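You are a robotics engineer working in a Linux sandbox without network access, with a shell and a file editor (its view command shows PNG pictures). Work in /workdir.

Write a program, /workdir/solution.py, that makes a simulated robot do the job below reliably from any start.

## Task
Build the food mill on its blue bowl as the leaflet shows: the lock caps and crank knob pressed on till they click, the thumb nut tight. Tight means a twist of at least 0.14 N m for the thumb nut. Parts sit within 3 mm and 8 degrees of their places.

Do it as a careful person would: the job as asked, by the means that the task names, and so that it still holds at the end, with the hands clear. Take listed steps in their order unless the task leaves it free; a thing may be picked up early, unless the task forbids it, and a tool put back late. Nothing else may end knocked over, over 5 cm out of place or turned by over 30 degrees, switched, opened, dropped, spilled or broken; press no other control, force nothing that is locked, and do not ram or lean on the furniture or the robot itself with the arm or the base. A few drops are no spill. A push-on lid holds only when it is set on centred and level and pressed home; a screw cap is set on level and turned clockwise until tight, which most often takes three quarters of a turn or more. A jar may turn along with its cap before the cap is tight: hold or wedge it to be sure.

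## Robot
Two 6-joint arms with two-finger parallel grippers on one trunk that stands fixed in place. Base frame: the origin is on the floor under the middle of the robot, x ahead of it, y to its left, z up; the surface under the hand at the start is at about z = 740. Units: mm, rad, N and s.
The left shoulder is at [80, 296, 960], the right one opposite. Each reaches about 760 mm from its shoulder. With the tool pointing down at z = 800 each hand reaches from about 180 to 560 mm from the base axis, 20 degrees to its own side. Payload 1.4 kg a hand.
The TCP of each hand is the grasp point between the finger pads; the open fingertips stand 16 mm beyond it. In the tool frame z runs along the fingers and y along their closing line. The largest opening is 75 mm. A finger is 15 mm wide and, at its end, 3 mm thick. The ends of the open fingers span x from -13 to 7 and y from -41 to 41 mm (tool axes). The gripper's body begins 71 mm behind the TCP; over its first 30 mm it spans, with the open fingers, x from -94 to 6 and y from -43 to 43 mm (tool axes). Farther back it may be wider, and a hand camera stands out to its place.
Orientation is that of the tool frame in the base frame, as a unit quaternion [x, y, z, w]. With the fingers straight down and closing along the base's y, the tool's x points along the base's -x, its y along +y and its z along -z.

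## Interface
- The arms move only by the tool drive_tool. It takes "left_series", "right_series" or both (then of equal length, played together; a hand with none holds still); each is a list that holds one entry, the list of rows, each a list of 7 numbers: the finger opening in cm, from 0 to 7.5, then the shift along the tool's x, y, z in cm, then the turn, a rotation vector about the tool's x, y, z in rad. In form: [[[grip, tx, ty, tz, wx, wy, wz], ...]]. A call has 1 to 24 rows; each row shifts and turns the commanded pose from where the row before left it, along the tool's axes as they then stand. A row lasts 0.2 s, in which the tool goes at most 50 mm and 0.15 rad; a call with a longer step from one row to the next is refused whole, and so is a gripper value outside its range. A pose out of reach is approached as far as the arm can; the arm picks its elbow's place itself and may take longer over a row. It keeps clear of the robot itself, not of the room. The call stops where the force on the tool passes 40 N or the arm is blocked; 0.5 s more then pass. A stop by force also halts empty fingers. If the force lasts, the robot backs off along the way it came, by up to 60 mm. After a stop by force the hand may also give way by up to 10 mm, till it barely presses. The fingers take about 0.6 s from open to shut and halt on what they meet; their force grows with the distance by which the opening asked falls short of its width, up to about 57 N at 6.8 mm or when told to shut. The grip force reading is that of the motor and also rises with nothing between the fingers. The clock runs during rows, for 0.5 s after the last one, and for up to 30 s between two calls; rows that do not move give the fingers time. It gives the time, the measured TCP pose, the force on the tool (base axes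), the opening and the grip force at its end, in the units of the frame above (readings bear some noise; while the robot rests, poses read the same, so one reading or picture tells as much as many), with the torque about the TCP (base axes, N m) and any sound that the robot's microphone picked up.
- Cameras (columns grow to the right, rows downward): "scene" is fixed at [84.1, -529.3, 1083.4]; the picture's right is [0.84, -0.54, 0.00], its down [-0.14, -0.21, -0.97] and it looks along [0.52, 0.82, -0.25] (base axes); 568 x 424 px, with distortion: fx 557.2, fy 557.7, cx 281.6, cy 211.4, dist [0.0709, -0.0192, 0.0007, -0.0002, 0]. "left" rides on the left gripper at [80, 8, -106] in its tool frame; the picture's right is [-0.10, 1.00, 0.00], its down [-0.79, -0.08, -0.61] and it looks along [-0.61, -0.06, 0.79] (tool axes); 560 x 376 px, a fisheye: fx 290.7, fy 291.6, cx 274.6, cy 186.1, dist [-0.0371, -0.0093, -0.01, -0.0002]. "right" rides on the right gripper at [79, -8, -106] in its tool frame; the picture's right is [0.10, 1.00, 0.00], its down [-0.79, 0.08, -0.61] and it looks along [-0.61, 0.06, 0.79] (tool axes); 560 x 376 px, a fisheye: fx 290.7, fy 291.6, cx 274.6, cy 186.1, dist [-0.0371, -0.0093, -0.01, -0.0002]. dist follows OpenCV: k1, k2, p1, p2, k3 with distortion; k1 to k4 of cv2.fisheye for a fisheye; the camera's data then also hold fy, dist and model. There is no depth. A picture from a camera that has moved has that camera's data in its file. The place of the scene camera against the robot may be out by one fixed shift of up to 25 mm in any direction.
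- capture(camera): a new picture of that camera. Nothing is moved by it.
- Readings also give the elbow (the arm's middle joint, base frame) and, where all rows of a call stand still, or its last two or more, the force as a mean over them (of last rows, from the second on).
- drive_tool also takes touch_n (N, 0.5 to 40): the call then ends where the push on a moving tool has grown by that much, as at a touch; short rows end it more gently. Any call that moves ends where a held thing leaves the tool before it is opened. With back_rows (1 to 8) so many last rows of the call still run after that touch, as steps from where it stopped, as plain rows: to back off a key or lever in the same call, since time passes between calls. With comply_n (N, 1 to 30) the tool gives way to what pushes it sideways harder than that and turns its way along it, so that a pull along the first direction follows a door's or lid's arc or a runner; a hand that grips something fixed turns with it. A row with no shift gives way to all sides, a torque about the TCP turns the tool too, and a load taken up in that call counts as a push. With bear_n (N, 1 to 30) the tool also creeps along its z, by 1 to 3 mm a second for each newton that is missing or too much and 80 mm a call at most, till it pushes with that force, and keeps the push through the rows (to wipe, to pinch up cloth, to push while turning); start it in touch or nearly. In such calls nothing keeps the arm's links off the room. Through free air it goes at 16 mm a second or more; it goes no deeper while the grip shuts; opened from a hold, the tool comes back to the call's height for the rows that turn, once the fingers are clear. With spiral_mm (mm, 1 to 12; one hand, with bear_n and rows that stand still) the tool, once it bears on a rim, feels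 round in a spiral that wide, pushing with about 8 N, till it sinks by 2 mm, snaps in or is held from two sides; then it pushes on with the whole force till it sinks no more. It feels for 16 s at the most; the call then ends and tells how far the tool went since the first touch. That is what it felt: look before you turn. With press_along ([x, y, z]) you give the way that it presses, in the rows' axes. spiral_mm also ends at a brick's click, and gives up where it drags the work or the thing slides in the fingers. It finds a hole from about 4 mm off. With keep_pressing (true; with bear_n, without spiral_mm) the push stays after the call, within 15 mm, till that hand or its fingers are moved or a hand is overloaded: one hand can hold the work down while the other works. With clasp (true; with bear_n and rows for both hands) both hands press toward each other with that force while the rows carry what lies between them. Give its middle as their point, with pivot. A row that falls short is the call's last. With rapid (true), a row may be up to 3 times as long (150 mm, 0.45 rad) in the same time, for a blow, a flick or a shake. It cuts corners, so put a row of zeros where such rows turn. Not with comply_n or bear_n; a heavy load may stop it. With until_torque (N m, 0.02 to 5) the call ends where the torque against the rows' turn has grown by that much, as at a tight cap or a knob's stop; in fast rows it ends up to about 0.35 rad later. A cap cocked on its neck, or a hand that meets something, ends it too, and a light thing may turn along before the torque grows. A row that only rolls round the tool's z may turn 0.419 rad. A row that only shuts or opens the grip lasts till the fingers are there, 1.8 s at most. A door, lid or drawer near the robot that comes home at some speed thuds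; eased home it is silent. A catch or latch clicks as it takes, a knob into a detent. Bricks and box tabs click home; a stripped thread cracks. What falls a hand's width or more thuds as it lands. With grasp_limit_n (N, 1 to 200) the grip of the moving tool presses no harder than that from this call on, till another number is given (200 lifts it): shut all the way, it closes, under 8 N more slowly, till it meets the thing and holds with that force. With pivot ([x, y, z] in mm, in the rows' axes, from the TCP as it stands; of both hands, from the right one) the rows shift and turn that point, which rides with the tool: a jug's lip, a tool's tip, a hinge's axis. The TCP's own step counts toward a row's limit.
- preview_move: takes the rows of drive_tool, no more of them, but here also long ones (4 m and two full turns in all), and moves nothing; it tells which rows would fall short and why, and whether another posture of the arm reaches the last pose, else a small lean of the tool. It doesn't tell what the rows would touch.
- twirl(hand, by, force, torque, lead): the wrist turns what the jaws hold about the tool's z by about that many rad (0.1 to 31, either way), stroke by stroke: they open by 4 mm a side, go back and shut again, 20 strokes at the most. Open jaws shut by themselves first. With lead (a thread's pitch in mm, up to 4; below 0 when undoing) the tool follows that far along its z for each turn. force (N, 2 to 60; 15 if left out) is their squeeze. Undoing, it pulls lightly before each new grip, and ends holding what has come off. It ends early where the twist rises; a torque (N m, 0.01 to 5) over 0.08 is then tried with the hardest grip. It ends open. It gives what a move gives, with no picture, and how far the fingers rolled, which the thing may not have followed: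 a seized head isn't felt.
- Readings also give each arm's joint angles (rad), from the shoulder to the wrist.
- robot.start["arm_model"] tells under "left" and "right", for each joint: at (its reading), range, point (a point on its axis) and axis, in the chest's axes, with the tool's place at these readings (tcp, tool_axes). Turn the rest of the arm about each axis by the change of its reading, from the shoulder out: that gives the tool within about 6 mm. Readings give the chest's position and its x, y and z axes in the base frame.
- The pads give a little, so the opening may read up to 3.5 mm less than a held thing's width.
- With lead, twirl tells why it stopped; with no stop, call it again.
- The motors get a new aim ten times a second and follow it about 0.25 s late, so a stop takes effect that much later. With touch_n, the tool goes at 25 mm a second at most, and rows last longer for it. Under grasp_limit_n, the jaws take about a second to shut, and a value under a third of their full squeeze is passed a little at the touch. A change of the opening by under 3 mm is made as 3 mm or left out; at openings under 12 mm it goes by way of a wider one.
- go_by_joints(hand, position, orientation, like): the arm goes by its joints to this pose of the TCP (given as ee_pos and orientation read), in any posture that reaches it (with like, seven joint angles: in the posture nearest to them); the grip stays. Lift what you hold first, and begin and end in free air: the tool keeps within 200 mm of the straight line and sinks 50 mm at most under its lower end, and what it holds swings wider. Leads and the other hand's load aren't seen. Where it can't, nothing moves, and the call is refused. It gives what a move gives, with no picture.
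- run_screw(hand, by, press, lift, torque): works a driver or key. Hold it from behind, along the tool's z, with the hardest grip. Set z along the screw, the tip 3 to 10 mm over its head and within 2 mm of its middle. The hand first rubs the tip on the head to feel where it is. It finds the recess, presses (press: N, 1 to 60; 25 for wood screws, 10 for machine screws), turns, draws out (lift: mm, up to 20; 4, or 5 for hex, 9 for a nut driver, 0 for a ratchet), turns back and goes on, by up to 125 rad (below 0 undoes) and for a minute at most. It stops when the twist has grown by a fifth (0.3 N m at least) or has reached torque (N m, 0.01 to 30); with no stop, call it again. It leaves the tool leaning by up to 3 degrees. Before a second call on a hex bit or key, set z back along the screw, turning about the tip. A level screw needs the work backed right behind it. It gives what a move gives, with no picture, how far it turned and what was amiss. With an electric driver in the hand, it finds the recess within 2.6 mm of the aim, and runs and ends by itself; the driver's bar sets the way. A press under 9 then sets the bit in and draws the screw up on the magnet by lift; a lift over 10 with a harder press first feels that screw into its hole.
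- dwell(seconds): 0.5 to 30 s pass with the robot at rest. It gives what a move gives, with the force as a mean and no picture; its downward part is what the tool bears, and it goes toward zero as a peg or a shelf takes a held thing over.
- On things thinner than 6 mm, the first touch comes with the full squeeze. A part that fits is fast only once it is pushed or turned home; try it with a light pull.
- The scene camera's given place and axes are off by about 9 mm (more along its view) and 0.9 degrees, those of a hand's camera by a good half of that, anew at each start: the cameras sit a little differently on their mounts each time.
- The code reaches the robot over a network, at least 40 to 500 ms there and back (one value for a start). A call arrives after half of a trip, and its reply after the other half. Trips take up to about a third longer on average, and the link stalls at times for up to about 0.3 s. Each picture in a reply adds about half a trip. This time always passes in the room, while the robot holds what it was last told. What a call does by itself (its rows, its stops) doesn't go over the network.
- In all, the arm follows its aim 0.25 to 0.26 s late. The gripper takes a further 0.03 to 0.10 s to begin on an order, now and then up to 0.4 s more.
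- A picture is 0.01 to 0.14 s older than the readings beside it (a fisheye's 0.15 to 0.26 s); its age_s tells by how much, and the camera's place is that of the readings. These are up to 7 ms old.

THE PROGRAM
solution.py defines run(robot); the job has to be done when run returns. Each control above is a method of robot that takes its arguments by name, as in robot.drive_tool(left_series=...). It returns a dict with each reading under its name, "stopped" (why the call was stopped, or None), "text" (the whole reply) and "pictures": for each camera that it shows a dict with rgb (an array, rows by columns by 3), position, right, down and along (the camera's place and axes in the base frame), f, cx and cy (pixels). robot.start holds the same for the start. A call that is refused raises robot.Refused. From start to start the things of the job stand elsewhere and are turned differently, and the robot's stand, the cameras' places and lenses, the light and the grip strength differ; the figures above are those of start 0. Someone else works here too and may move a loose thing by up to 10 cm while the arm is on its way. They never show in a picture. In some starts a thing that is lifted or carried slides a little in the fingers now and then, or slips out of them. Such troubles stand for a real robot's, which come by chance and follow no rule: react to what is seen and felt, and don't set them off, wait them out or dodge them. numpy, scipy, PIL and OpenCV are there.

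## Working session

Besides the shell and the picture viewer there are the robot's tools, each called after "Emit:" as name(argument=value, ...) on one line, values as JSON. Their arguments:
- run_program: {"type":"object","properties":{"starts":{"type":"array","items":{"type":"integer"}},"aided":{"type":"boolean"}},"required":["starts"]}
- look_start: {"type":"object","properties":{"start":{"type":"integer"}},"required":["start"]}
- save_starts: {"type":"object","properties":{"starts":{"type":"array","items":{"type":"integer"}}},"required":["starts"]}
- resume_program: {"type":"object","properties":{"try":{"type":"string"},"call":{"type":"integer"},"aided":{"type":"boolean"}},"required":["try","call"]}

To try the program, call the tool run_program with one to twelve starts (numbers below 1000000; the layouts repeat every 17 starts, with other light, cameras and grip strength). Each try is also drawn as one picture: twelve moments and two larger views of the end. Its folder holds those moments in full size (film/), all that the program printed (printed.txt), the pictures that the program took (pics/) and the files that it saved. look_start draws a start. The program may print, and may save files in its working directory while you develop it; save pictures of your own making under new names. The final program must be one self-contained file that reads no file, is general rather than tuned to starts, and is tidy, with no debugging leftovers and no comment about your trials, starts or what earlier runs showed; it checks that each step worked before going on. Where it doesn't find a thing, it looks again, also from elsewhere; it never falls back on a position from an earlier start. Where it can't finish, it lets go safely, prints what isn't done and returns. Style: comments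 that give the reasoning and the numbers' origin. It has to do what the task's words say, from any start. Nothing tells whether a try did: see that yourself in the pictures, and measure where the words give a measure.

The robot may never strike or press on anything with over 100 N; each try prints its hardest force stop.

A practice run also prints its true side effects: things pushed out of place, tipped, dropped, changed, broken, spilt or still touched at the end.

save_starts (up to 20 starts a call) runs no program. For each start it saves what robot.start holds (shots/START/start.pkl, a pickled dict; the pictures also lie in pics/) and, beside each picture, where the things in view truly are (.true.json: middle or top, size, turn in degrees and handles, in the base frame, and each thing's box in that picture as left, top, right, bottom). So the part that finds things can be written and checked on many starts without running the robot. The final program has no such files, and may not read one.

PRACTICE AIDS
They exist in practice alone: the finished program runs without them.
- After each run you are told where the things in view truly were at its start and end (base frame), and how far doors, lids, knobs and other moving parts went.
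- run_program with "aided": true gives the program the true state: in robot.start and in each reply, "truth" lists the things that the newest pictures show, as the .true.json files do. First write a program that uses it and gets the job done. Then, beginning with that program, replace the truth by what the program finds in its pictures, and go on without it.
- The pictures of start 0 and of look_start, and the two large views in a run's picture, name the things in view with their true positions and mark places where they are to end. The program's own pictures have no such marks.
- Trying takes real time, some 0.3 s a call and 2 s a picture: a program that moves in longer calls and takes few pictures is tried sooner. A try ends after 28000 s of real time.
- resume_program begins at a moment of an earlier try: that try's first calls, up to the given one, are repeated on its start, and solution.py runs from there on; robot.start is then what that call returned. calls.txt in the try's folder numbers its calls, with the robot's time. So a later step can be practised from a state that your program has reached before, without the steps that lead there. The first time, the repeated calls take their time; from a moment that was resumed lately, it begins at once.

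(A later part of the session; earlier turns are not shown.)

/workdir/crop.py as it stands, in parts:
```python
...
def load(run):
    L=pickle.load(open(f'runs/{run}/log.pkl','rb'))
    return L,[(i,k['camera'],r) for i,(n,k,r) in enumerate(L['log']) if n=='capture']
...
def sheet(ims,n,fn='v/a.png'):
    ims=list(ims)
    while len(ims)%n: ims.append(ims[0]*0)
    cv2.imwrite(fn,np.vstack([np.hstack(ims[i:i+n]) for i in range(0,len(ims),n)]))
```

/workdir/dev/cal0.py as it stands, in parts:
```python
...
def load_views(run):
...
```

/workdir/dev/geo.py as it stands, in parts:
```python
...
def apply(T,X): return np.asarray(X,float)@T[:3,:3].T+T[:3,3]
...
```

```bash
cd /workdir && cat dev/geo.py dev/cal0.py dev/shapes_p.py; cat tab.py crop.py
```

```text
def unit(v):
    v=np.asarray(v,float); return v/np.maximum(np.linalg.norm(v,axis=-1,keepdims=True),1e-12)
def frame(R=None,p=(0,0,0)):
    T=np.eye(4); T[:3,3]=p
    if R is not None: T[:3,:3]=R
    return T
def inv(T): return frame(T[:3,:3].T,-T[:3,:3].T@T[:3,3])
def apply(T,X): return np.asarray(X,float)@T[:3,:3].T+T[:3,3]
class Lathe:
    def __init__(s,profile,at=(0,0),smooth=()):
        s.P=np.array(profile,float); s.at=np.array([at[0],at[1],0.]); s.smooth=smooth
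        s.A=s.P; s.B=np.roll(s.P,-1,0); k=(s.A[:,0]+s.B[:,0])>1e-6; s.A=s.A[k]; s.B=s.B[k]
    def edges(s,eye,gap):
        e=eye-s.at; X=[];T=[]
        az=np.arctan2(e[1],e[0]); rho=np.hypot(e[0],e[1])
        for i,(r,z) in enumerate(s.P):
            if r<0.5 or i in s.smooth: continue
            n=int(np.clip(2*np.pi*round(r+.499)/gap,12,72)); a=(np.arange(n)+.5)*2*np.pi/n+az
            X.append(np.c_[r*np.cos(a),r*np.sin(a),np.full(n,z)]); T.append(np.c_[-np.sin(a),np.cos(a),np.zeros(n)])
        for (r0,z0),(r1,z1) in zip(s.A,s.B):
            if z1-z0<1.5: continue
            c=(r0+(e[2]-z0)*(r1-r0)/(z1-z0))/max(rho,1e-6)
            if abs(c)>=1: continue
            n=max(1,int(round((z1-z0)/gap))); t=(np.arange(n)+.5)/n
            for a in (az+np.arccos(c),az-np.arccos(c)):
                p0=np.array([r0*np.cos(a),r0*np.sin(a),z0]); p1=np.array([r1*np.cos(a),r1*np.sin(a),z1])
                X.append(p0+t[:,None]*(p1-p0)); T.append(np.tile(unit(p1-p0),(n,1)))
        return np.vstack(X)+s.at,np.vstack(T)
    def blocks(s,O,Dv,near=0.4):
        O=O-s.at; r0,z0=s.A.T; r1,z1=s.B.T; flat=np.abs(z1-z0)<1e-6
        ox,oy,oz=[O[:,i:i+1] for i in range(3)]; dx,dy,dz=[Dv[:,i:i+1] for i in range(3)]
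        hit=np.zeros(len(O),bool)
        with np.errstate(all='ignore'):
            t=(z0[flat]-oz)/dz; r=np.hypot(ox+t*dx,oy+t*dy)
            hit|=((t>near)&((r-r0[flat])*(r-r1[flat])<0)).any(1)
            r0,z0,r1,z1=r0[~flat],z0[~flat],r1[~flat],z1[~flat]
            k=(r1-r0)/(z1-z0); m=r0+k*(oz-z0); n=k*dz
            a=dx*dx+dy*dy-n*n; b=ox*dx+oy*dy-m*n; c=ox*ox+oy*oy-m*m; root=np.sqrt(b*b-a*c)
            for t in ((-b+root)/a,(-b-root)/a):
                z=oz+t*dz; hit|=((t>near)&((z-z0)*(z-z1)<0)).any(1)
        return hit
class Prism:
    def __init__(s,outline,z0,z1,holes=()):
        s.P=np.array(outline,float); s.z=(z0,z1); s.holes=holes
        s.E=np.roll(s.P,-1,0)-s.P; s.N=unit(np.c_[s.E[:,1],-s.E[:,0]])
    def edges(s,eye,gap):
        X=[];T=[]
        def line(a,b):
            a=np.array(a);b=np.array(b); n=max(1,int(round(round(np.linalg.norm(b-a))/gap)))
            X.append(a+((np.arange(n)+.5)/n)[:,None]*(b-a)); T.append(np.tile(unit(b-a),(n,1)))
        for p,e in zip(s.P,s.E):
            for z in s.z: line([*p,z],[*(p+e),z])
            line([*p,s.z[0]],[*p,s.z[1]])
        for x,y,r in s.holes:
            a=np.arange(16)*np.pi/8
            X.append(np.c_[x+r*np.cos(a),y+r*np.sin(a),np.full(16,s.z[1])]); T.append(np.c_[-np.sin(a),np.cos(a),0*a])
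        return np.vstack(X),np.vstack(T)
    def blocks(s,O,Dv,near=0.4):
        N=np.vstack([np.c_[s.N,np.zeros(len(s.N))],[0,0,1],[0,0,-1]]); d=np.r_[(s.N*s.P).sum(1),s.z[1],-s.z[0]]
        return convex_blocks(N,d,O,Dv,near)
def convex_blocks(N,d,O,Dv,near):
    gap=d-O@N.T; rate=Dv@N.T; rate=np.where(np.abs(rate)<1e-9,1e-9,rate); t=gap/rate
    t_in=np.where(rate<0,t,-np.inf).max(1); t_out=np.where(rate>0,t,np.inf).min(1)
    return t_out>np.maximum(t_in,0)+near
def box(x0,x1,y,z0,z1,holes=()): return Prism([(x0,-y),(x1,-y),(x1,y),(x0,y)],z0,z1,holes)
def rod(r,z0,z1,at=(0,0)): return Lathe([(0,z0),(r,z0),(r,z1),(0,z1)],at)
def ring(ri,ro,z0,z1,at=(0,0)): return Lathe([(ri,z0),(ro,z0),(ro,z1),(ri,z1)],at)
class View:
    def __init__(s,pic,side,reading):
        s.pic=pic; s.side=side; s.rgb=pic['rgb']; s.f=np.array([pic['f'],pic['fy']]); s.c=np.array([pic['cx'],pic['cy']]); s.k=np.array(pic['dist'])
        s.img=cv2.GaussianBlur(s.rgb.astype(np.float32),(0,0),0.6)
        s.read=frame(Rot.from_matrix(np.array([pic['right'],pic['down'],pic['along']]).T).as_matrix(),pic['position'])
        s.T=s.read.copy(); s.q=np.array(reading[side+'_joint angles'])[[0,1,3,4,5,6]]; s.opening=reading[side+'_opening']
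        s.tool=frame(Rot.from_quat(reading[side+'_orientation']).as_matrix(),reading[side+'_ee_pos'])
        s.mask=None
    def pix(s,x):
        r=np.maximum(np.hypot(x[...,0],x[...,1]),1e-9); th=np.arctan2(r,x[...,2]); t2=np.minimum(th,1.25)**2; k=s.k
        return x[...,:2]*(th*(1+t2*(k[0]+t2*(k[1]+t2*(k[2]+t2*k[3]))))/r)[...,None]*s.f+s.c
    def project(s,X): return s.pix(apply(inv(s.T),X))
    def rays(s,uv):
        m=(np.asarray(uv,float)-s.c)/s.f; rd=np.maximum(np.linalg.norm(m,axis=-1),1e-9); th=rd.copy(); k=s.k
        for _ in range(8):
            t2=np.minimum(th,1.25)**2; th=rd/(1+t2*(k[0]+t2*(k[1]+t2*(k[2]+t2*k[3]))))
        return np.concatenate([m*(np.sin(th)/rd)[...,None],np.cos(th)[...,None]],-1)
    def sample(s,uv,img=None):
        uv=np.asarray(uv,np.float32); sh=uv.shape[:-1]; img=s.img if img is None else img
        f=uv.reshape(-1,2); n=len(f); pad=(-n)%1000; f=np.vstack([f,np.zeros((pad,2),np.float32)]).reshape(-1,1000,2)
        o=cv2.remap(img,f,None,cv2.INTER_LINEAR,borderMode=cv2.BORDER_REPLICATE)
        return o.reshape((-1,)+img.shape[2:])[:n].reshape(sh+img.shape[2:])
    def free(s,uv):
        h,w=s.rgb.shape[:2]; u=np.round(uv).astype(int)
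        ok=(u[...,0]>2)&(u[...,0]<w-3)&(u[...,1]>2)&(u[...,1]<h-3)&(np.linalg.norm(uv-s.c,axis=-1)<272)
        if s.mask is not None: ok&=s.mask[np.clip(u[...,1],0,h-1),np.clip(u[...,0],0,w-1)]==0
        return ok
def edge_profile(v,uv,n,reach):
    s=np.arange(-reach-1,reach+1.01,0.5); t=n[:,::-1]*[1,-1]
    P=uv[:,None]+s[None,:,None]*n[:,None]
    prof=(v.sample(P)+v.sample(P+1.2*t[:,None])+v.sample(P-1.2*t[:,None]))/3
    g=np.linalg.norm(prof[:,2:]-prof[:,:-2],axis=2)
    return s[1:-1],g,prof.mean((1,2))
def match_edges(v,uv,n,reach):
    s,g,lum=edge_profile(v,uv,n,reach)
    peak=(g[:,1:-1]>=g[:,:-2])&(g[:,1:-1]>g[:,2:])
    sc=np.where(peak,np.sqrt(g[:,1:-1])*np.exp(-0.5*(s[1:-1]/(0.6*reach))**2),0)
    j=sc.argmax(1)+1; i=np.arange(len(j)); a,b,c=g[i,j-1],g[i,j],g[i,j+1]
    off=s[j]+0.25*(a-c)/np.minimum(a-2*b+c,-1e-6)
    w=np.clip((b/(lum+20)-0.025)/0.06,0,1)*(sc.max(1)>0)
    return np.where(w>0,off,0),w
for f in ('base','kin','geo'): exec(open(f'/workdir/dev/{f}.py').read())
def load_views(run):
    L=pickle.load(open(f'/workdir/runs/{run}/log.pkl','rb')); last=dict(L['start']); V=[]; T={}
    def addT(r):
        for t in r.get('truth',[]): T[(t['name'],tuple(t['centre']))]=t
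    addT(last)
    for n,k,r in L['log']:
        last.update(r)
        if n=='capture':
            v=View(r['pictures'][k['camera']],k['camera'],last); v.truth=r.get('truth'); v.last=dict(last); V.append(v); addT(r)
    return L,V,list(T.values())
def crude_mask(v):
    m=np.zeros(v.rgb.shape[:2],np.uint8); Tc=inv(v.read)@v.tool; o=v.opening/2
    for sg in (1,-1):
        P=np.array([[x,sg*(o+y),z] for x,y,z in [(8,0,17),(-14,0,17),(8,4,17),(-14,4,17),(8,0,-66),(8,28,-62),(-60,0,-40),(-60,20,-40)]])
        P=np.vstack([a+(b-a)*t for a in P for b in P for t in (0,.25,.5)])
        cv2.fillConvexPoly(m,cv2.convexHull(np.int32(v.pix(apply(Tc,P)))),1)
    e=v.pix(apply(Tc,[[-94,y,-62] for y in np.linspace(-70,70,9)])); e=np.vstack([e,[[520,380],[60,380]]])
    cv2.fillPoly(m,[np.int32(e)],1)
    v.mask=cv2.dilate(m,np.ones((23,23),np.uint8))
def visible_edges(v,things,k,gap=None):
    shape,T=things[k]; eye=apply(inv(T),v.T[:3,3]); gap=gap or max(1.0,np.linalg.norm(eye)/290*4)
    E=[s.edges(eye,gap) for s in shape]; X=np.vstack([e[0] for e in E]); Tn=np.vstack([e[1] for e in E])
    Xw=apply(T,X); uv=v.project(Xw); idx=np.flatnonzero(v.free(uv)&(apply(inv(v.T),Xw)[:,2]>10))
    d=unit(v.T[:3,3]-Xw)
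    for j,(sh,Tj) in enumerate(things):
        if not len(idx): break
        if j!=k and np.linalg.norm(np.cross(unit(Tj[:3,3]-v.T[:3,3]),unit(T[:3,3]-v.T[:3,3])))>0.6: continue
        O=apply(inv(Tj),Xw[idx]); Dv=d[idx]@Tj[:3,:3]; hit=np.zeros(len(idx),bool)
        for s in sh: hit|=s.blocks(O,Dv)
        idx=idx[~hit]
    t=v.project(Xw[idx]+0.1*Tn[idx]@T[:3,:3].T)-uv[idx]; n=unit(t)[:,::-1]*[1,-1]
    return X[idx],uv[idx],n,idx,gap
def draw(v,things,k=2,marks=None):
    im=cv2.resize(np.uint8(255*(v.rgb[:,:,::-1]/255)**0.75),None,fx=k,fy=k,interpolation=cv2.INTER_CUBIC)
    for j in range(len(things)):
        X,uv,n,_,_=visible_edges(v,things,j)
        for p in uv: cv2.circle(im,tuple(np.int32(((p+.5)*k-.5)*8)),6,(0,255,0),-1,cv2.LINE_AA,3)
    return im
def truth_pose(t,h):
    R=Rz(t['yaw']*D)
    return frame(R,[t['centre'][0],t['centre'][1],740.])
def fit_camera(v,things,coarse=True):
    if coarse:
        E=[visible_edges(v,things,j) for j in range(len(things))]
        Xw=np.vstack([apply(things[j][1],e[0]) for j,e in enumerate(E)]); n=np.vstack([e[2] for e in E]); x=apply(inv(v.T),Xw)
        if len(x)<60: return 0
        b=cv2.GaussianBlur(np.log(v.img+15),(0,0),1.5); G=np.dstack([cv2.Sobel(b,-1,1,0),cv2.Sobel(b,-1,0,1)])
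        gx=np.ascontiguousarray(G[...,:3]);gy=np.ascontiguousarray(G[...,3:])
        sel=np.random.default_rng(0).permutation(len(x))[:300]; x=x[sel];n=n[sel]
        g=np.array([[a,b,c] for a in np.arange(-6,6.1,.5) for b in np.arange(-5,5.1,.5) for c in (-3,-1.5,0,1.5,3)])*D
        Rs=Rot.from_rotvec(g).as_matrix(); uv=v.pix(np.einsum('kij,nj->kni',Rs,x))
        sc=(np.minimum(np.linalg.norm(v.sample(uv,gx)*n[:,:1]+v.sample(uv,gy)*n[:,1:],axis=2),1.0)*v.free(uv)).sum(1)
        v.T=v.T@frame(Rs[sc.argmax()].T)
    for reach in (7,5,4,3,2,2):
        E=[visible_edges(v,things,j) for j in range(len(things))]
        Xw=np.vstack([apply(things[j][1],e[0]) for j,e in enumerate(E)]); n=np.vstack([e[2] for e in E]); uv=np.vstack([e[1] for e in E])
        if len(uv)<40: return 0
        off,w=match_edges(v,uv,n,reach); m=uv+off[:,None]*n
        for it in range(4):
            x=apply(inv(v.T),Xw); r=((v.pix(x)-m)*n).sum(1)
            Jx=np.stack([((v.pix(x+0.01*e)-v.pix(x))*n).sum(1)/0.01 for e in np.eye(3)],1)
            J=np.c_[-Jx,np.cross(Jx,x)]; ww=w/(1+(r/(reach/4))**2)
            H=J.T@(J*ww[:,None])+np.diag([1e-2]*3+[100]*3); d=-np.linalg.solve(H,J.T@(ww*r))
            v.T=v.T@frame(rv(d[3:]),d[:3])
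    v.cov=np.linalg.inv(H); v.good=(w*(np.abs(r)<0.7)).sum()/len(w)
    return v.good
def plane_view(v,origin,ex,ey,xr,yr,k,grid=10,gamma=0.7):
    xs=np.arange(xr[0],xr[1],1/k); ys=np.arange(yr[1],yr[0],-1/k)
    P=np.array(origin)+xs[None,:,None]*np.array(ex)+ys[:,None,None]*np.array(ey)
    uv=v.project(P).astype(np.float32)
    im=cv2.remap(np.ascontiguousarray(v.rgb[:,:,::-1]),uv,None,cv2.INTER_CUBIC)
    im=np.uint8(255*np.clip(im/np.percentile(im,99.5),0,1)**gamma); ov=im.copy()
    for x in np.arange(np.ceil(xr[0]/grid)*grid,xr[1],grid):
        u=int((x-xr[0])*k); cv2.line(ov,(u,0),(u,len(ys)),(255,255,0),1); cv2.putText(im,'%g'%x,(u+1,10),0,.35,(0,0,255));cv2.putText(ov,'%g'%x,(u+1,10),0,.35,(0,0,255))
    for y in np.arange(np.ceil(yr[0]/grid)*grid,yr[1],grid):
        u=int((yr[1]-y)*k); cv2.line(ov,(0,u),(len(xs),u),(255,255,0),1); cv2.putText(im,'%g'%y,(1,u-1),0,.35,(0,0,255));cv2.putText(ov,'%g'%y,(1,u-1),0,.35,(0,0,255))
    return cv2.addWeighted(im,.75,ov,.25,0)
def side_view(v,c,xr,yr,k,grid=10):
    d=unit((v.T[:3,3]-c)*[1,1,0]); return plane_view(v,c,np.cross([0,0,1],d),[0,0,1],xr,yr,k,grid)
P0=dict(b_rf=50,b_zm=32,b_ro=63,b_ri=58.5,b_rfi=46,b_zf=5,b_zmi=33,b_h=62,
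 h_R=62,h_Ri=59,h_z=69,h_rn=42,h_zf1=15,h_zf0=12,h_rfl=64,h_rs=41,h_rin=38.5,h_zin=13,h_rl=33,h_zl=4,h_ex=85,h_ey=12,h_ez0=65,h_ez1=70,h_px=74,h_pr=3.5,h_pz=92,
 r_rh=10,r_zh=36,r_rs=5.5,r_zs=77,r_rx=4.4,r_zx=87,r_rt=3,r_zt=99,
 d_r=38,d_t=3,d_rp=5.5,d_h=28.5,
 c_rh=11.5,c_zh=10,c_w=6.5,c_za=7,c_x=48,c_rb=7.5,c_rp=4,c_zp=25.5,c_ri=4.8,
 br_l=84,br_w=11,br_h=10,br_r0=6.3,br_r1=4.2,br_x=74,
 n_rn=7,n_zn=12,n_r=13.2,n_h=21.5,cap_r=8.4,cap_h=16.6,co_ri=6.2,co_r=11,co_h=10,s_ri=6,s_r=7.7,s_h=20,k_r=11,k_h=31.5)
def make(name,P):
    class p: pass
    p.__dict__.get('x'); p=type('p',(),P)
    if name=='mill bowl': return [Lathe([(0,0),(p.b_rf,0),(p.b_ro,p.b_zm),(p.b_ro,p.b_h),(p.b_ri,p.b_h),(p.b_ri,p.b_zmi),(p.b_rfi,p.b_zf),(0,p.b_zf)])]
    if name=='mill hopper': return [Lathe([(p.h_rl,0),(p.h_rs,0),(p.h_rs,p.h_zf0),(p.h_rfl,p.h_zf0),(p.h_rfl,p.h_zf1),(p.h_rn,p.h_zf1),(p.h_R,p.h_z),(p.h_Ri,p.h_z),(p.h_rin,p.h_zin),(p.h_rin,p.h_zl),(p.h_rl,p.h_zl)],smooth=(5,)),
        box(60,p.h_ex,p.h_ey,p.h_ez0,p.h_ez1),box(-p.h_ex,-60,p.h_ey,p.h_ez0,p.h_ez1),rod(p.h_pr,p.h_ez1,p.h_pz,(p.h_px,0)),rod(p.h_pr,p.h_ez1,p.h_pz,(-p.h_px,0))]
    if name=='mill rotor': return [Lathe([(0,0),(p.r_rh,0),(p.r_rh,p.r_zh),(p.r_rs,p.r_zh),(p.r_rs,p.r_zs),(p.r_rx,p.r_zs),(p.r_rx,p.r_zx),(p.r_rt,p.r_zx),(p.r_rt,p.r_zt),(0,p.r_zt)],smooth=(1,3,5,7))]
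    if name=='sieve disc': return [Lathe([(0,0),(p.d_r,0),(p.d_r,p.d_t),(p.d_rp,p.d_t),(p.d_rp,p.d_h),(0,p.d_h)],smooth=(3,))]
    if name=='mill crank': return [ring(p.c_ri,p.c_rh,0,p.c_zh),box(9,p.c_x-3,p.c_w,0,p.c_za),rod(p.c_rb,0,p.c_za,(p.c_x,0)),rod(p.c_rp,p.c_za,p.c_zp,(p.c_x,0))]
    if name=='mill bridge': return [box(-p.br_l,p.br_l,p.br_w,0,p.br_h,[(0,0,p.br_r0),(p.br_x,0,p.br_r1),(-p.br_x,0,p.br_r1)])]
    if name=='thumb nut': return [Lathe([(0,0),(p.n_rn,0),(p.n_rn,p.n_zn),(p.n_r,p.n_zn),(p.n_r,p.n_h),(0,p.n_h)])]
    if name=='lock cap': return [rod(p.cap_r,0,p.cap_h)]
    if name=='spring collar': return [ring(p.co_ri,p.co_r,0,p.co_h)]
    if name=='rotor spring': return [ring(p.s_ri,p.s_r,0,p.s_h)]
    if name=='crank knob': return [rod(p.k_r,-p.k_h/2,p.k_h/2)]
PRE={'mill bowl':'b_','mill hopper':'h_','mill rotor':'r_','sieve disc':'d_','mill crank':'c_','mill bridge':'br_','thumb nut':'n_','lock cap':'cap_','spring collar':'co_','rotor spring':'s_','crank knob':'k_'}
def tpose(t):
    T=frame(Rz(t['yaw']*D),[t['centre'][0],t['centre'][1],740.])
    if t['name']=='mill crank': T=T@frame(None,[-22,0,0])
    if t['name']=='crank knob': T=T@frame(Ry(np.pi/2),[0,0,11])
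    return T
import json,pickle,sys,numpy as np
for s in map(int,sys.argv[1:]):
    d=pickle.load(open(f'shots/{s}/start.pkl','rb'))
    T={}
    for c in ['scene','right','left']:
        for t in json.load(open(f'shots/{s}/pics/000_{c}.true.json'))['things']:
            T[(t['name'],tuple(t['centre']))]=t
    sc=d['pictures']['scene']
    print('== start',s,'L',d['left_ee_pos'],'R',d['right_ee_pos'],'scene',sc['position'],sc['along'],sc['rgb'].shape,sc['f'], 'chest',d['chest position'])
    for k,t in sorted(T.items()):
        if any(w in t['name'] for w in ['mill','sieve','rotor','spring','lock','thumb','crank']):
            print('   %-14s'%t['name'],t['centre'],t['size'],'yaw',t['yaw'],'tilt',t['tilt'],t['foot_top_z'])
    print('   others:',[(t['name'],t['centre'][:2]) for k,t in sorted(T.items()) if not any(w in t['name'] for w in ['mill','sieve','rotor','spring','lock','thumb','crank'])])
import pickle,sys,cv2,numpy as np
def load(run):
    L=pickle.load(open(f'runs/{run}/log.pkl','rb'))
    return L,[(i,k['camera'],r) for i,(n,k,r) in enumerate(L['log']) if n=='capture']
def proj(p,X):
    M=np.array([p['right'],p['down'],p['along']]);x=(np.atleast_2d(X)-p['position'])@M.T
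    r=np.hypot(x[:,0],x[:,1]);th=np.arctan2(r,x[:,2]);k=p['dist']
    td=th*(1+k[0]*th**2+k[1]*th**4+k[2]*th**6+k[3]*th**8)
    return np.c_[p['f']*td*x[:,0]/r+p['cx'],p['fy']*td*x[:,1]/r+p['cy']]
def crop(r,cam,name,size=400,pad=1.25,flip=True,extra=14):
    p=r['pictures'][cam];im=p['rgb'][:,:,::-1]
    ts=[t for t in r['truth'] if t['name']==name]
    if not ts: return np.zeros((size,size,3),np.uint8)
    ts.sort(key=lambda t:np.linalg.norm(t['centre']-p['position']))
    t=ts[0];c=proj(p,t['centre'])[0];h=max(t['size'])*pad*290/np.linalg.norm(t['centre']-p['position'])+extra
    k=size/h;s=-1 if flip else 1
    M=np.array([[s*k,0,size/2-s*k*c[0]],[0,s*k,size/2-s*k*c[1]]])
    return cv2.warpAffine(np.ascontiguousarray(im),M,(size,size),flags=cv2.INTER_CUBIC)
def sheet(ims,n,fn='v/a.png'):
    ims=list(ims)
    while len(ims)%n: ims.append(ims[0]*0)
    cv2.imwrite(fn,np.vstack([np.hstack(ims[i:i+n]) for i in range(0,len(ims),n)]))
```

View /workdir/start0/pics/000_scene.png

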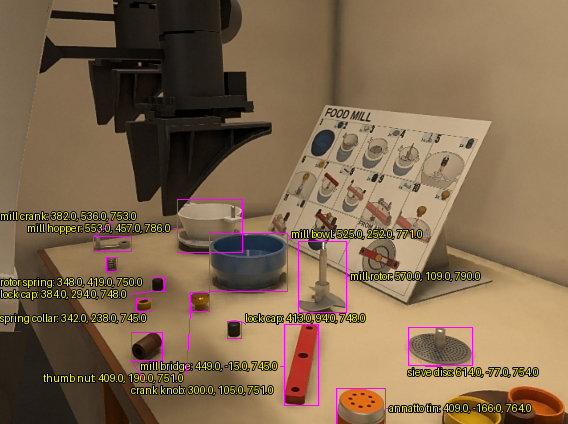

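View /workdir/start0/pics/000_left.png

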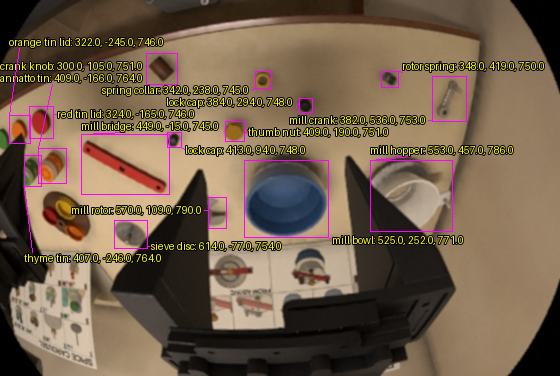

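View /workdir/start0/pics/000_right.png

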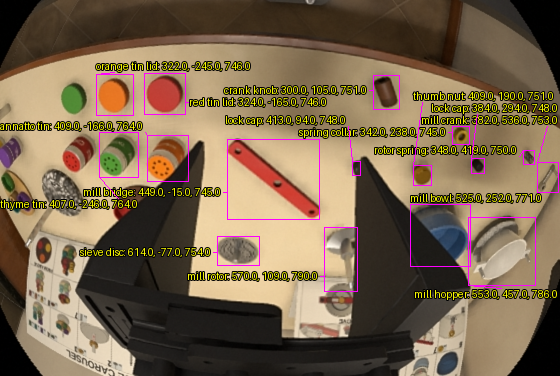

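```bash
cd /workdir && cat t8.py; cat dev/e5.py; cat > t11.py <<'E'
exec(open('dev/cal0.py').read())
from crop import sheet
L,V,T=load_views('007_start1')
print([(v.side,v.opening) for v in V])
ims=[np.uint8(255*(v.rgb[:,:,::-1]/255)**0.5) for v in V]
sheet([cv2.resize(i[90:376,60:500],None,fx=1.5,fy=1.5,interpolation=cv2.INTER_CUBIC) for i in ims[:5]+ims[7:8]],2)
E
python t11.py
```

```text
exec(open('dev/cal0.py').read())
P,sets=pickle.load(open('ba.pkl','rb'))
def err(A,B):
    E=inv(A)@B; return np.r_[E[:3,3],Rot.from_matrix(E[:3,:3]).as_rotvec()]
def cols(K,v,M):
    p,R,J,Pp,A=K.fk(v['qq'],True); Tc=frame(R,p)@M; Rc=Tc[:3,:3]; c=Tc[:3,3]
    def tw(a,pt): return np.r_[Rc.T@np.cross(a,c-pt),Rc.T@a]
    def tr(a): return np.r_[Rc.T@a,0,0,0]
    Jq=[tw(A[i],Pp[i]) for i in range(6)]
    # masses: upper arm, forearm, wrist, gripper
    com=[None,(Pp[1]+Pp[2])/2,(Pp[2]+Pp[3])/2,Pp[4],Pp[5],p+R@[-40,0,-100]]; m=[0,1.3,1.0,.4,.4,.7]
    tau=[sum(A[i]@np.cross(com[k]-Pp[i],[0,0,-9.81*m[k]]) for k in range(max(i,1),6))/1000 for i in range(6)]
    F=np.r_[v['last'][v['side']+'_wrist_force'],np.array(v['last'][v['side']+'_torque'])*1000]; tf=J.T@F/1000
    G={'off':[j*D for j in Jq],'mount':[np.eye(6)[i]*(1 if i<3 else D) for i in range(6)],
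       'flex':[Jq[i]*tau[i]*D for i in range(1,5)],
       'flex1':[sum(Jq[i]*tau[i]*D for i in range(1,3))],
       'base':[tr(e) for e in np.eye(3)]+[tw(e,Pp[0])*D for e in np.eye(3)[:2]],
       'link':[tr(unit(Pp[2]-Pp[1])),tr(unit(Pp[3]-Pp[2])),tr(unit(Pp[4]-Pp[3]))],
       'gain':[Jq[i]*(v['qq'][i]-K.at[i])*D for i in range(6)],
       'fric':[Jq[i]*tf[i]*D for i in range(6)],
       'sin':[Jq[i]*f(v['qq'][i])*D for i in range(6) for f in (np.sin,np.cos)],
       'sag':[tr([0,0,1])*tau[1],tr([0,0,1])*tau[1]**2/10],
       'obj':[tr(e) for e in np.eye(3)]}
    return G,err(Tc,v['T'])
for groups in (['off','mount'],['off','mount','obj'],['off','mount','flex'],['off','mount','base'],['off','mount','link'],['off','mount','gain'],['off','mount','fric'],['off','mount','flex','base'],['off','mount','flex','link'],['off','mount','flex','gain'],['off','mount','flex','base','link'],['off','mount','flex','base','link','gain','fric']):
  out=[];xs=[]
  for S in sets:
   for side in ('left','right'):
    K=Kin(S['model'][side]); V=[v for v in S['V'] if v['side']==side and np.sqrt(np.trace(v['cov'][:3,:3]))<1.0]
    M=inv(V[0]['tool'])@V[0]['read'];A=[];b=[]
    for v in V:
        if 'G' not in v:
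            v['qq'],_=K.ik(v['tool'][:3,3],v['tool'][:3,:3],v['q']); v['G'],v['e']=cols(K,v,M)
            v['L']=np.linalg.cholesky(np.linalg.inv(v['cov']*4+np.diag([.2**2]*3+[(.04*D)**2]*3))).T
        A.append(v['L']@np.array(sum([v['G'][g] for g in groups],[])).T); b.append(v['L']@v['e'])
    A=np.vstack(A);b=np.concatenate(b);w=np.ones(len(b))
    for _ in range(8):
        x=np.linalg.solve(A.T@(A*w[:,None])+np.eye(A.shape[1])/25,A.T@(w*b)); r=A@x-b; w=1/np.sqrt(1+r*r/2)
    out.append(1.48*np.median(np.abs(r)));xs.append(x)
  print(groups,np.array(out))
  if groups[2:] in (['flex','base','link'],['flex','link'],['flex'],['link']): print(np.array(xs))
def run(robot):
    W=setup(robot); L=W.L; R=W.R
    for arm,sg in ((L,1),(R,-1)):
        jmove(arm,[340,sg*200,930],Ry(15*D)@DOWN,quiet=True)
        for g in (75,50,28,14,0):
            W.call('drive_tool',**{arm.side+'_series':[[[g/10,0,0,0,0,0,0]]*2]}); arm.grip=g
            W.cap(arm.side)
    # steps of single joints, for stiffness and friction
    for arm,p in ((L,[480,200,900]),(R,[450,-100,900])):
        Rr=Ry(-25*D)@DOWN
        jmove(arm,p,Rr,quiet=True)
        K=arm.K; q0,_=K.ik(arm.cp,arm.cR,np.array(W.last[arm.side+'_joint angles'])[K.idx])
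        for a in (0,1,2,3,4,5,4,3,2,1,0,-1,-2,-3,-4,-5,-4,-3,-2,-1,0):
            q=q0+a*np.array([.2,.4,.4,1,.6,.6])*D
            p,Rr=K.fk(q)
            rows=arm.rows(p,Rr); rows+=[[arm.grip/10,0,0,0,0,0,0]]*2
            r=W.call('drive_tool',**{arm.side+'_series':[rows]}); arm.cp,arm.cR=p,Rr
            pp,RR=arm.pose(); qm,_=K.ik(pp,RR,q)
            J=K.fk(qm,True)[2]; tau=J.T@np.r_[r[arm.side+'_wrist_force'],np.array(r[arm.side+'_torque'])*1000]/1000
            print(a,'cmd',(q-q0)/D,'q',(qm-q0)/D,'tau',tau)
        jmove(arm,[340,200 if arm is L else -200,930],DOWN,quiet=True)
    print(r['text'])
    W.save()
[('left', 75.0), ('left', 49.9), ('left', 27.9), ('left', 13.9), ('left', 0.0), ('right', 75.0), ('right', 49.9), ('right', 27.9), ('right', 13.9), ('right', 0.0)]
```

View /workdir/v/a.png

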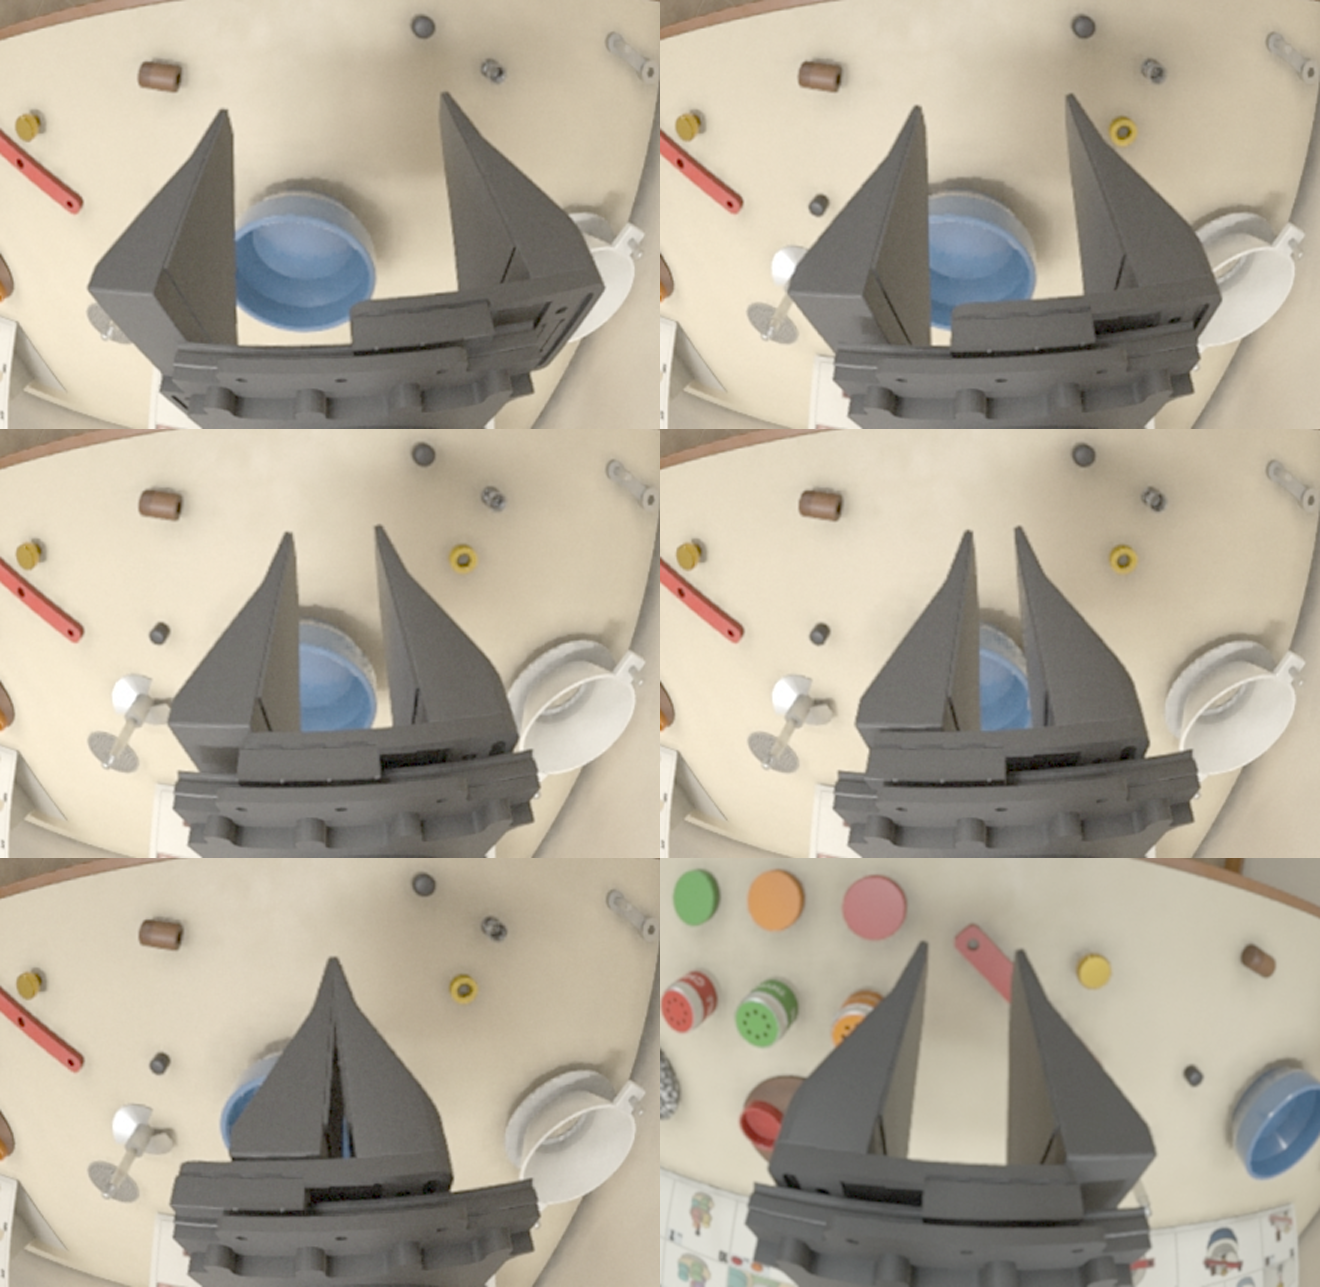

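```bash
cd /workdir && cat > t12.py <<'E'
exec(open('dev/cal0.py').read())
for run in ('007_start1','007_start2','007_start4','007_start5','007_start7'):
  L,V,T=load_views(run)
  for v in (V[1],V[6]):
    g=v.rgb.astype(float).mean(2)
    # outer edge of the left finger, rows below the tip
    tip=v.pix(apply(inv(v.read)@v.tool,[6,-25,16]))
    dark=g<np.percentile(g,60)*0.45
    prof=[]
    for row in range(int(tip[1])+45,int(tip[1])+85):
        cols=np.flatnonzero(dark[row,int(tip[0])-80:int(tip[0])+20])
        if not len(cols): continue
        c=cols[0]+int(tip[0])-80
        p=g[row,c-9:c+8]; 
        if p[:3].std()>4: continue
        hi=p[:3].mean(); lo=p[-3:].mean(); k=np.flatnonzero(p<(hi+lo)/2)[0]
        x0=k-1+(p[k-1]-(hi+lo)/2)/(p[k-1]-p[k])
        prof.append(np.interp(np.arange(-5,5.1,.5)+x0,np.arange(len(p)),p))
    if prof:
        p=np.median(prof,0); print(run,v.side,len(prof),np.round(p).astype(int))
        o=[]
        for gam in (1,1.5,2.2,3):
            l=(p/255)**gam; d=-np.diff(l); x=np.arange(len(d))*.5-4.75; m=(d*x).sum()/d.sum(); s=np.sqrt(abs((d*(x-m)**2).sum()/d.sum()))
            k=d.argmax(); o.append('g%.1f mean %.2f peak %.2f sd %.2f'%(gam,m,x[k]+.25*(d[k-1]-d[k+1])/(d[k-1]-2*d[k]+d[k+1]),s))
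        print('    ',o)
E
python t12.py
```

```text
007_start1 left 40 [189 189 189 190 191 190 188 180 165 144 119  92  69  54  45  43  43  44  46  47  47]
     ['g1.0 mean -0.05 peak 0.12 sd 0.72', 'g1.5 mean -0.20 peak -0.15 sd 0.75', 'g2.2 mean -0.39 peak -0.44 sd 0.74', 'g3.0 mean -0.57 peak -0.84 sd 0.69']
007_start1 right 32 [129 130 130 130 130 127 123 116 108  99  87  74  60  50  43  39  38  38  38  39  39]
     ['g1.0 mean -0.03 peak 0.52 sd 1.11', 'g1.5 mean -0.21 peak 0.28 sd 1.12', 'g2.2 mean -0.44 peak 0.03 sd 1.10', 'g3.0 mean -0.68 peak -1.10 sd 1.05']
007_start2 left 40 [149 149 150 150 151 151 149 142 130 113  93  72  54  40  34  32  33  34  35  36  36]
     ['g1.0 mean -0.03 peak 0.07 sd 0.59', 'g1.5 mean -0.17 peak -0.21 sd 0.61', 'g2.2 mean -0.34 peak -0.50 sd 0.56', 'g3.0 mean -0.51 peak -0.77 sd 0.43']
007_start2 right 37 [119 120 121 122 123 123 121 116 106  93  77  61  47  35  31  29  29  30  31  32  32]
     ['g1.0 mean 0.02 peak -0.07 sd 0.15', 'g1.5 mean -0.08 peak -0.24 sd 0.15', 'g2.2 mean -0.22 peak -0.43 sd 0.33', 'g3.0 mean -0.35 peak -0.76 sd 0.54']
007_start4 left 26 [231 231 232 232 234 234 230 221 202 175 143 109  81  63  54  51  53  54  56  56  57]
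     ['g1.0 mean -0.07 peak 0.08 sd 0.58', 'g1.5 mean -0.21 peak -0.22 sd 0.62', 'g2.2 mean -0.38 peak -0.54 sd 0.61', 'g3.0 mean -0.54 peak -0.79 sd 0.53']
007_start4 right 40 [149 149 150 150 150 150 150 145 136 118  97  76  58  47  41  40  41  42  44  44  45]
     ['g1.0 mean -0.06 peak -0.06 sd 0.30', 'g1.5 mean -0.16 peak -0.28 sd 0.41', 'g2.2 mean -0.29 peak -0.52 sd 0.45', 'g3.0 mean -0.43 peak -0.64 sd 0.41']
007_start5 left 40 [171 172 172 171 169 165 159 149 137 122 105  88  72  58  48  42  39  38  38  38  39]
     ['g1.0 mean -0.05 peak 0.10 sd 1.39', 'g1.5 mean -0.31 peak -0.37 sd 1.37', 'g2.2 mean -0.64 peak -0.69 sd 1.31', 'g3.0 mean -0.94 peak -0.90 sd 1.23']
007_start5 right 34 [153 153 154 155 154 153 148 142 129 114  94  73  55  40  34  30  30  31  33  33  34]
     ['g1.0 mean -0.08 peak 0.14 sd 0.83', 'g1.5 mean -0.25 peak -0.11 sd 0.85', 'g2.2 mean -0.47 peak -0.35 sd 0.84', 'g3.0 mean -0.68 peak -1.05 sd 0.77']
007_start7 left 39 [154 154 155 156 154 152 147 138 126 111  93  74  58  45  36  32  30  30  31  32  32]
     ['g1.0 mean -0.03 peak 0.20 sd 1.10', 'g1.5 mean -0.26 peak -0.30 sd 1.08', 'g2.2 mean -0.53 peak -0.69 sd 1.01', 'g3.0 mean -0.78 peak -0.88 sd 0.91']
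007_start7 right 40 [147 147 148 149 149 148 145 136 125 108  88  70  51  38  29  26  26  27  28  29  29]
     ['g1.0 mean -0.03 peak -0.12 sd 0.77', 'g1.5 mean -0.21 peak -0.39 sd 0.79', 'g2.2 mean -0.43 peak -0.63 sd 0.74', 'g3.0 mean -0.64 peak -0.77 sd 0.63']
```

```bash
cd /workdir && mkdir -p src && cat > src/a_math.py <<'E'
import itertools
import math

import cv2
import numpy as np

# ----------------------------------------------------------------------------------------------
# Frames. Lengths are mm and angles rad; a pose is a 4x4 matrix; a twist is (shift, turn).
# ----------------------------------------------------------------------------------------------

DEG = math.pi / 180
TABLE = 740.0                       # given height of the table; it also fixes the estimate's z
UP = np.array([0.0, 0.0, 1.0])
EYE3 = np.eye(3)


def rot(turn):
    return cv2.Rodrigues(np.asarray(turn, float).reshape(3, 1))[0]


def turn_of(R):
    """Rotation vector of a rotation matrix."""
    w = np.array([R[2, 1] - R[1, 2], R[0, 2] - R[2, 0], R[1, 0] - R[0, 1]]) / 2
    sine, cosine = math.sqrt(w @ w), (R[0, 0] + R[1, 1] + R[2, 2] - 1) / 2
    if cosine < -0.9:
        return cv2.Rodrigues(np.ascontiguousarray(R))[0].ravel()
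    return w * (math.atan2(sine, cosine) / sine) if sine > 1e-12 else w


def rot_x(a):
    return rot((a, 0, 0))


def rot_y(a):
    return rot((0, a, 0))


def rot_z(a):
    return rot((0, 0, a))


def quaternion_matrix(q):
    v, w = np.asarray(q[:3], float), q[3]
    return rot(unit(v) * 2 * math.atan2(norm(v), w))


def norm(v):
    return np.linalg.norm(v, axis=-1)


def unit(v):
    v = np.asarray(v, float)
    return v / np.maximum(norm(v), 1e-12)[..., None]


def cross(a, b):
    return np.array([a[1] * b[2] - a[2] * b[1], a[2] * b[0] - a[0] * b[2], a[0] * b[1] - a[1] * b[0]])


def skew(v):
    return np.array([[0, -v[2], v[1]], [v[2], 0, -v[0]], [-v[1], v[0], 0]])


def wrap(a, period=2 * math.pi):
    return (a + period / 2) % period - period / 2


def frame(R=EYE3, p=(0, 0, 0)):
    T = np.eye(4)
    T[:3, :3], T[:3, 3] = R, p
    return T


def shift(x=0.0, y=0.0, z=0.0):
    return frame(EYE3, (x, y, z))


def inv(T):
    return frame(T[:3, :3].T, -T[:3, :3].T @ T[:3, 3])


def apply(T, X):
    return np.asarray(X, float) @ T[:3, :3].T + T[:3, 3]


def pose_of(twist):
    return frame(rot(twist[3:]), twist[:3])


def twist_of(T):
    return np.concatenate([T[:3, 3], turn_of(T[:3, :3])])


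def adjoint(T):
    """Carries a twist given in frame T into T's parent frame."""
    A = np.zeros((6, 6))
    A[:3, :3] = A[3:, 3:] = T[:3, :3]
    A[:3, 3:] = skew(T[:3, 3]) @ T[:3, :3]
    return A


def yaw_of(T):
    return math.atan2(T[1, 0], T[0, 0])


def tilt_of(T):
    return math.acos(min(1.0, max(-1.0, T[2, 2])))


def angle_between(a, b):
    return math.acos(min(1.0, max(-1.0, float(unit(a) @ unit(b)))))


def spreads(mm, degrees):
    """Standard deviations of a twist from one value or three for each of its halves."""
    return np.concatenate([np.ones(3) * mm, np.ones(3) * degrees * DEG])


E
cat > t13.py <<'E'
exec(open('src/a_math.py').read())
import pickle
np.set_printoptions(precision=4,suppress=True,linewidth=200)
L=pickle.load(open('runs/007_start1/log.pkl','rb'))
for n,k,r in L['log']:
    if n=='capture':
        p=r['pictures'][k['camera']]; print({a:b for a,b in p.items() if a!='rgb'}); break
for n,k,r in L['log']:
    if n=='drive_tool': print({a:b for a,b in r.items() if a not in('pictures','text')}); print(r['text']); break
print(L['start']['arm_model']['left'])
for s in range(0,17,4):
  d=pickle.load(open(f'shots/{s}/start.pkl','rb'))
  for side in ('left','right'):
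    p=d['pictures'][side]; C=frame(np.array([p['right'],p['down'],p['along']]).T,p['position'])
    T=frame(quaternion_matrix(d[side+'_orientation']),d[side+'_ee_pos']); print(s,side,twist_of(inv(T)@C),p['f'],p['cx'],p['cy'],p['rgb'].shape)
E
python t13.py
```

```text
{'position': array([ 291.4,  205.9, 1051.7]), 'right': array([ 0.0899,  0.9957, -0.02  ]), 'down': array([ 0.915 , -0.0746,  0.3963]), 'along': array([ 0.3932, -0.054 , -0.9178]), 'f': 290.7, 'cx': 274.6, 'cy': 186.1, 'fy': 291.6, 'dist': array([-0.0371, -0.0093, -0.01  , -0.0002]), 'model': 'fisheye', 'age_s': 0.197}
{'stopped': None, 'clock': 1.3, 'left_ee_pos': [344.6, 198.5, 927.8], 'left_orientation': [-0.009, 0.993, 0.006, -0.115], 'left_wrist_force': [-1.4, 1.0, -1.0], 'left_torque': [0.0, -0.01, 0.02], 'left_opening': 75.0, 'left_grip_force': 0.1, 'left_joint angles': [0.272, 0.501, 0.0, 1.468, 1.396, 1.518, 0.286], 'left_elbow': [200.9, 259.9, 1191.7], 'right_ee_pos': [281.0, -425.1, 971.5], 'right_orientation': [0.004, 1.0, -0.002, -0.006], 'right_wrist_force': [0.5, -0.1, 0.3], 'right_torque': [0.0, 0.0, 0.0], 'right_opening': 75.0, 'right_grip_force': 0.0, 'right_joint angles': [-0.438, 0.089, 0.0, 1.768, 1.293, 1.578, -0.429], 'right_elbow': [98.9, -318.0, 1223.0], "left joints allow a turn about the tool's z of": [2.443, -1.745], 'chest position': [-0.1, -0.1, 959.9], 'chest axes': [[1.0, 0.0, 0.0], [0.0, 1.0, 0.0], [0.0, 0.0, 1.0]]}
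clock: 1.3
left_ee_pos: [344.6, 198.5, 927.8]
left_orientation: [-0.009, 0.993, 0.006, -0.115]
left_wrist_force: [-1.4, 1.0, -1.0]
left_torque: [0.0, -0.01, 0.02]
left_opening: 75.0
left_grip_force: 0.1
left_joint angles: [0.272, 0.501, 0.0, 1.468, 1.396, 1.518, 0.286]
left_elbow: [200.9, 259.9, 1191.7]
right_ee_pos: [281.0, -425.1, 971.5]
right_orientation: [0.004, 1.0, -0.002, -0.006]
right_wrist_force: [0.5, -0.1, 0.3]
right_torque: [0.0, 0.0, 0.0]
right_opening: 75.0
right_grip_force: 0.0
right_joint angles: [-0.438, 0.089, 0.0, 1.768, 1.293, 1.578, -0.429]
right_elbow: [98.9, -318.0, 1223.0]
left joints allow a turn about the tool's z of: [2.443, -1.745]
chest position: [-0.1, -0.1, 959.9]
chest axes: [[1.0, 0.0, 0.0], [0.0, 1.0, 0.0], [0.0, 0.0, 1.0]]
{'at': [0.47839, 0.16214, 0.0, 1.67499, 1.29818, 1.56434, 0.47037], 'range': [[-2.58309, 3.01942], [-1.53589, 2.05949], [0.0, 0.0], [0.03491, 3.05433], [-1.53589, 1.53589], [0.03491, 3.10669], [-2.05949, 2.05949]], 'point': [[60.0, 300.0, -40.9], [77.7, 290.8, 0.0], [77.7, 290.8, 0.0], [115.6, 271.2, 260.5], [339.4, 155.1, 253.9], [374.9, 136.7, 180.2], [339.9, 154.6, 144.6]], 'axis': [[0.0, 0.0, -1.0], [0.4604, 0.8877, 0.0], [0.0, 0.0, 0.0], [0.4604, 0.8877, 0.0], [0.4604, 0.8877, 0.0], [0.8877, -0.4604, 0.0062], [-0.0025, 0.0086, 1.0]], 'slides': [False, False, False, False, False, False, False], 'tcp': [296.2, 153.8, 13.5], 'tool_axes': [[-1.0, 0.008, -0.0026], [0.008, 0.9999, -0.0086], [0.0025, -0.0086, -1.0]]}
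0 left [  79.5466    7.6775 -106.3121   -0.4978   -0.5481    1.5999] 290.7 274.6 186.1 (376, 560, 3)
0 right [  79.8794   -8.0144 -106.455    -0.5344   -0.4844    1.416 ] 290.7 274.6 186.1 (376, 560, 3)
4 left [  79.4131    7.9545 -105.3622   -0.4981   -0.5483    1.6031] 290.7 274.6 186.1 (376, 560, 3)
4 right [  79.5238   -8.5723 -106.1217   -0.5353   -0.4836    1.4157] 290.7 274.6 186.1 (376, 560, 3)
8 left [  79.1157    7.6639 -106.3361   -0.4973   -0.5479    1.6014] 290.7 274.6 186.1 (376, 560, 3)
8 right [  79.6723   -7.5404 -106.3442   -0.5348   -0.483     1.4152] 290.7 274.6 186.1 (376, 560, 3)
12 left [  79.8961    7.9566 -106.6951   -0.4972   -0.5499    1.6031] 290.7 274.6 186.1 (376, 560, 3)
12 right [  79.4518   -8.4027 -106.2784   -0.5359   -0.4856    1.4165] 290.7 274.6 186.1 (376, 560, 3)
16 left [  79.5068    8.3724 -106.5829   -0.4946   -0.5488    1.6021] 290.7 274.6 186.1 (376, 560, 3)
16 right [  79.867    -8.0232 -106.5929   -0.5317   -0.4853    1.4152] 290.7 274.6 186.1 (376, 560, 3)
```

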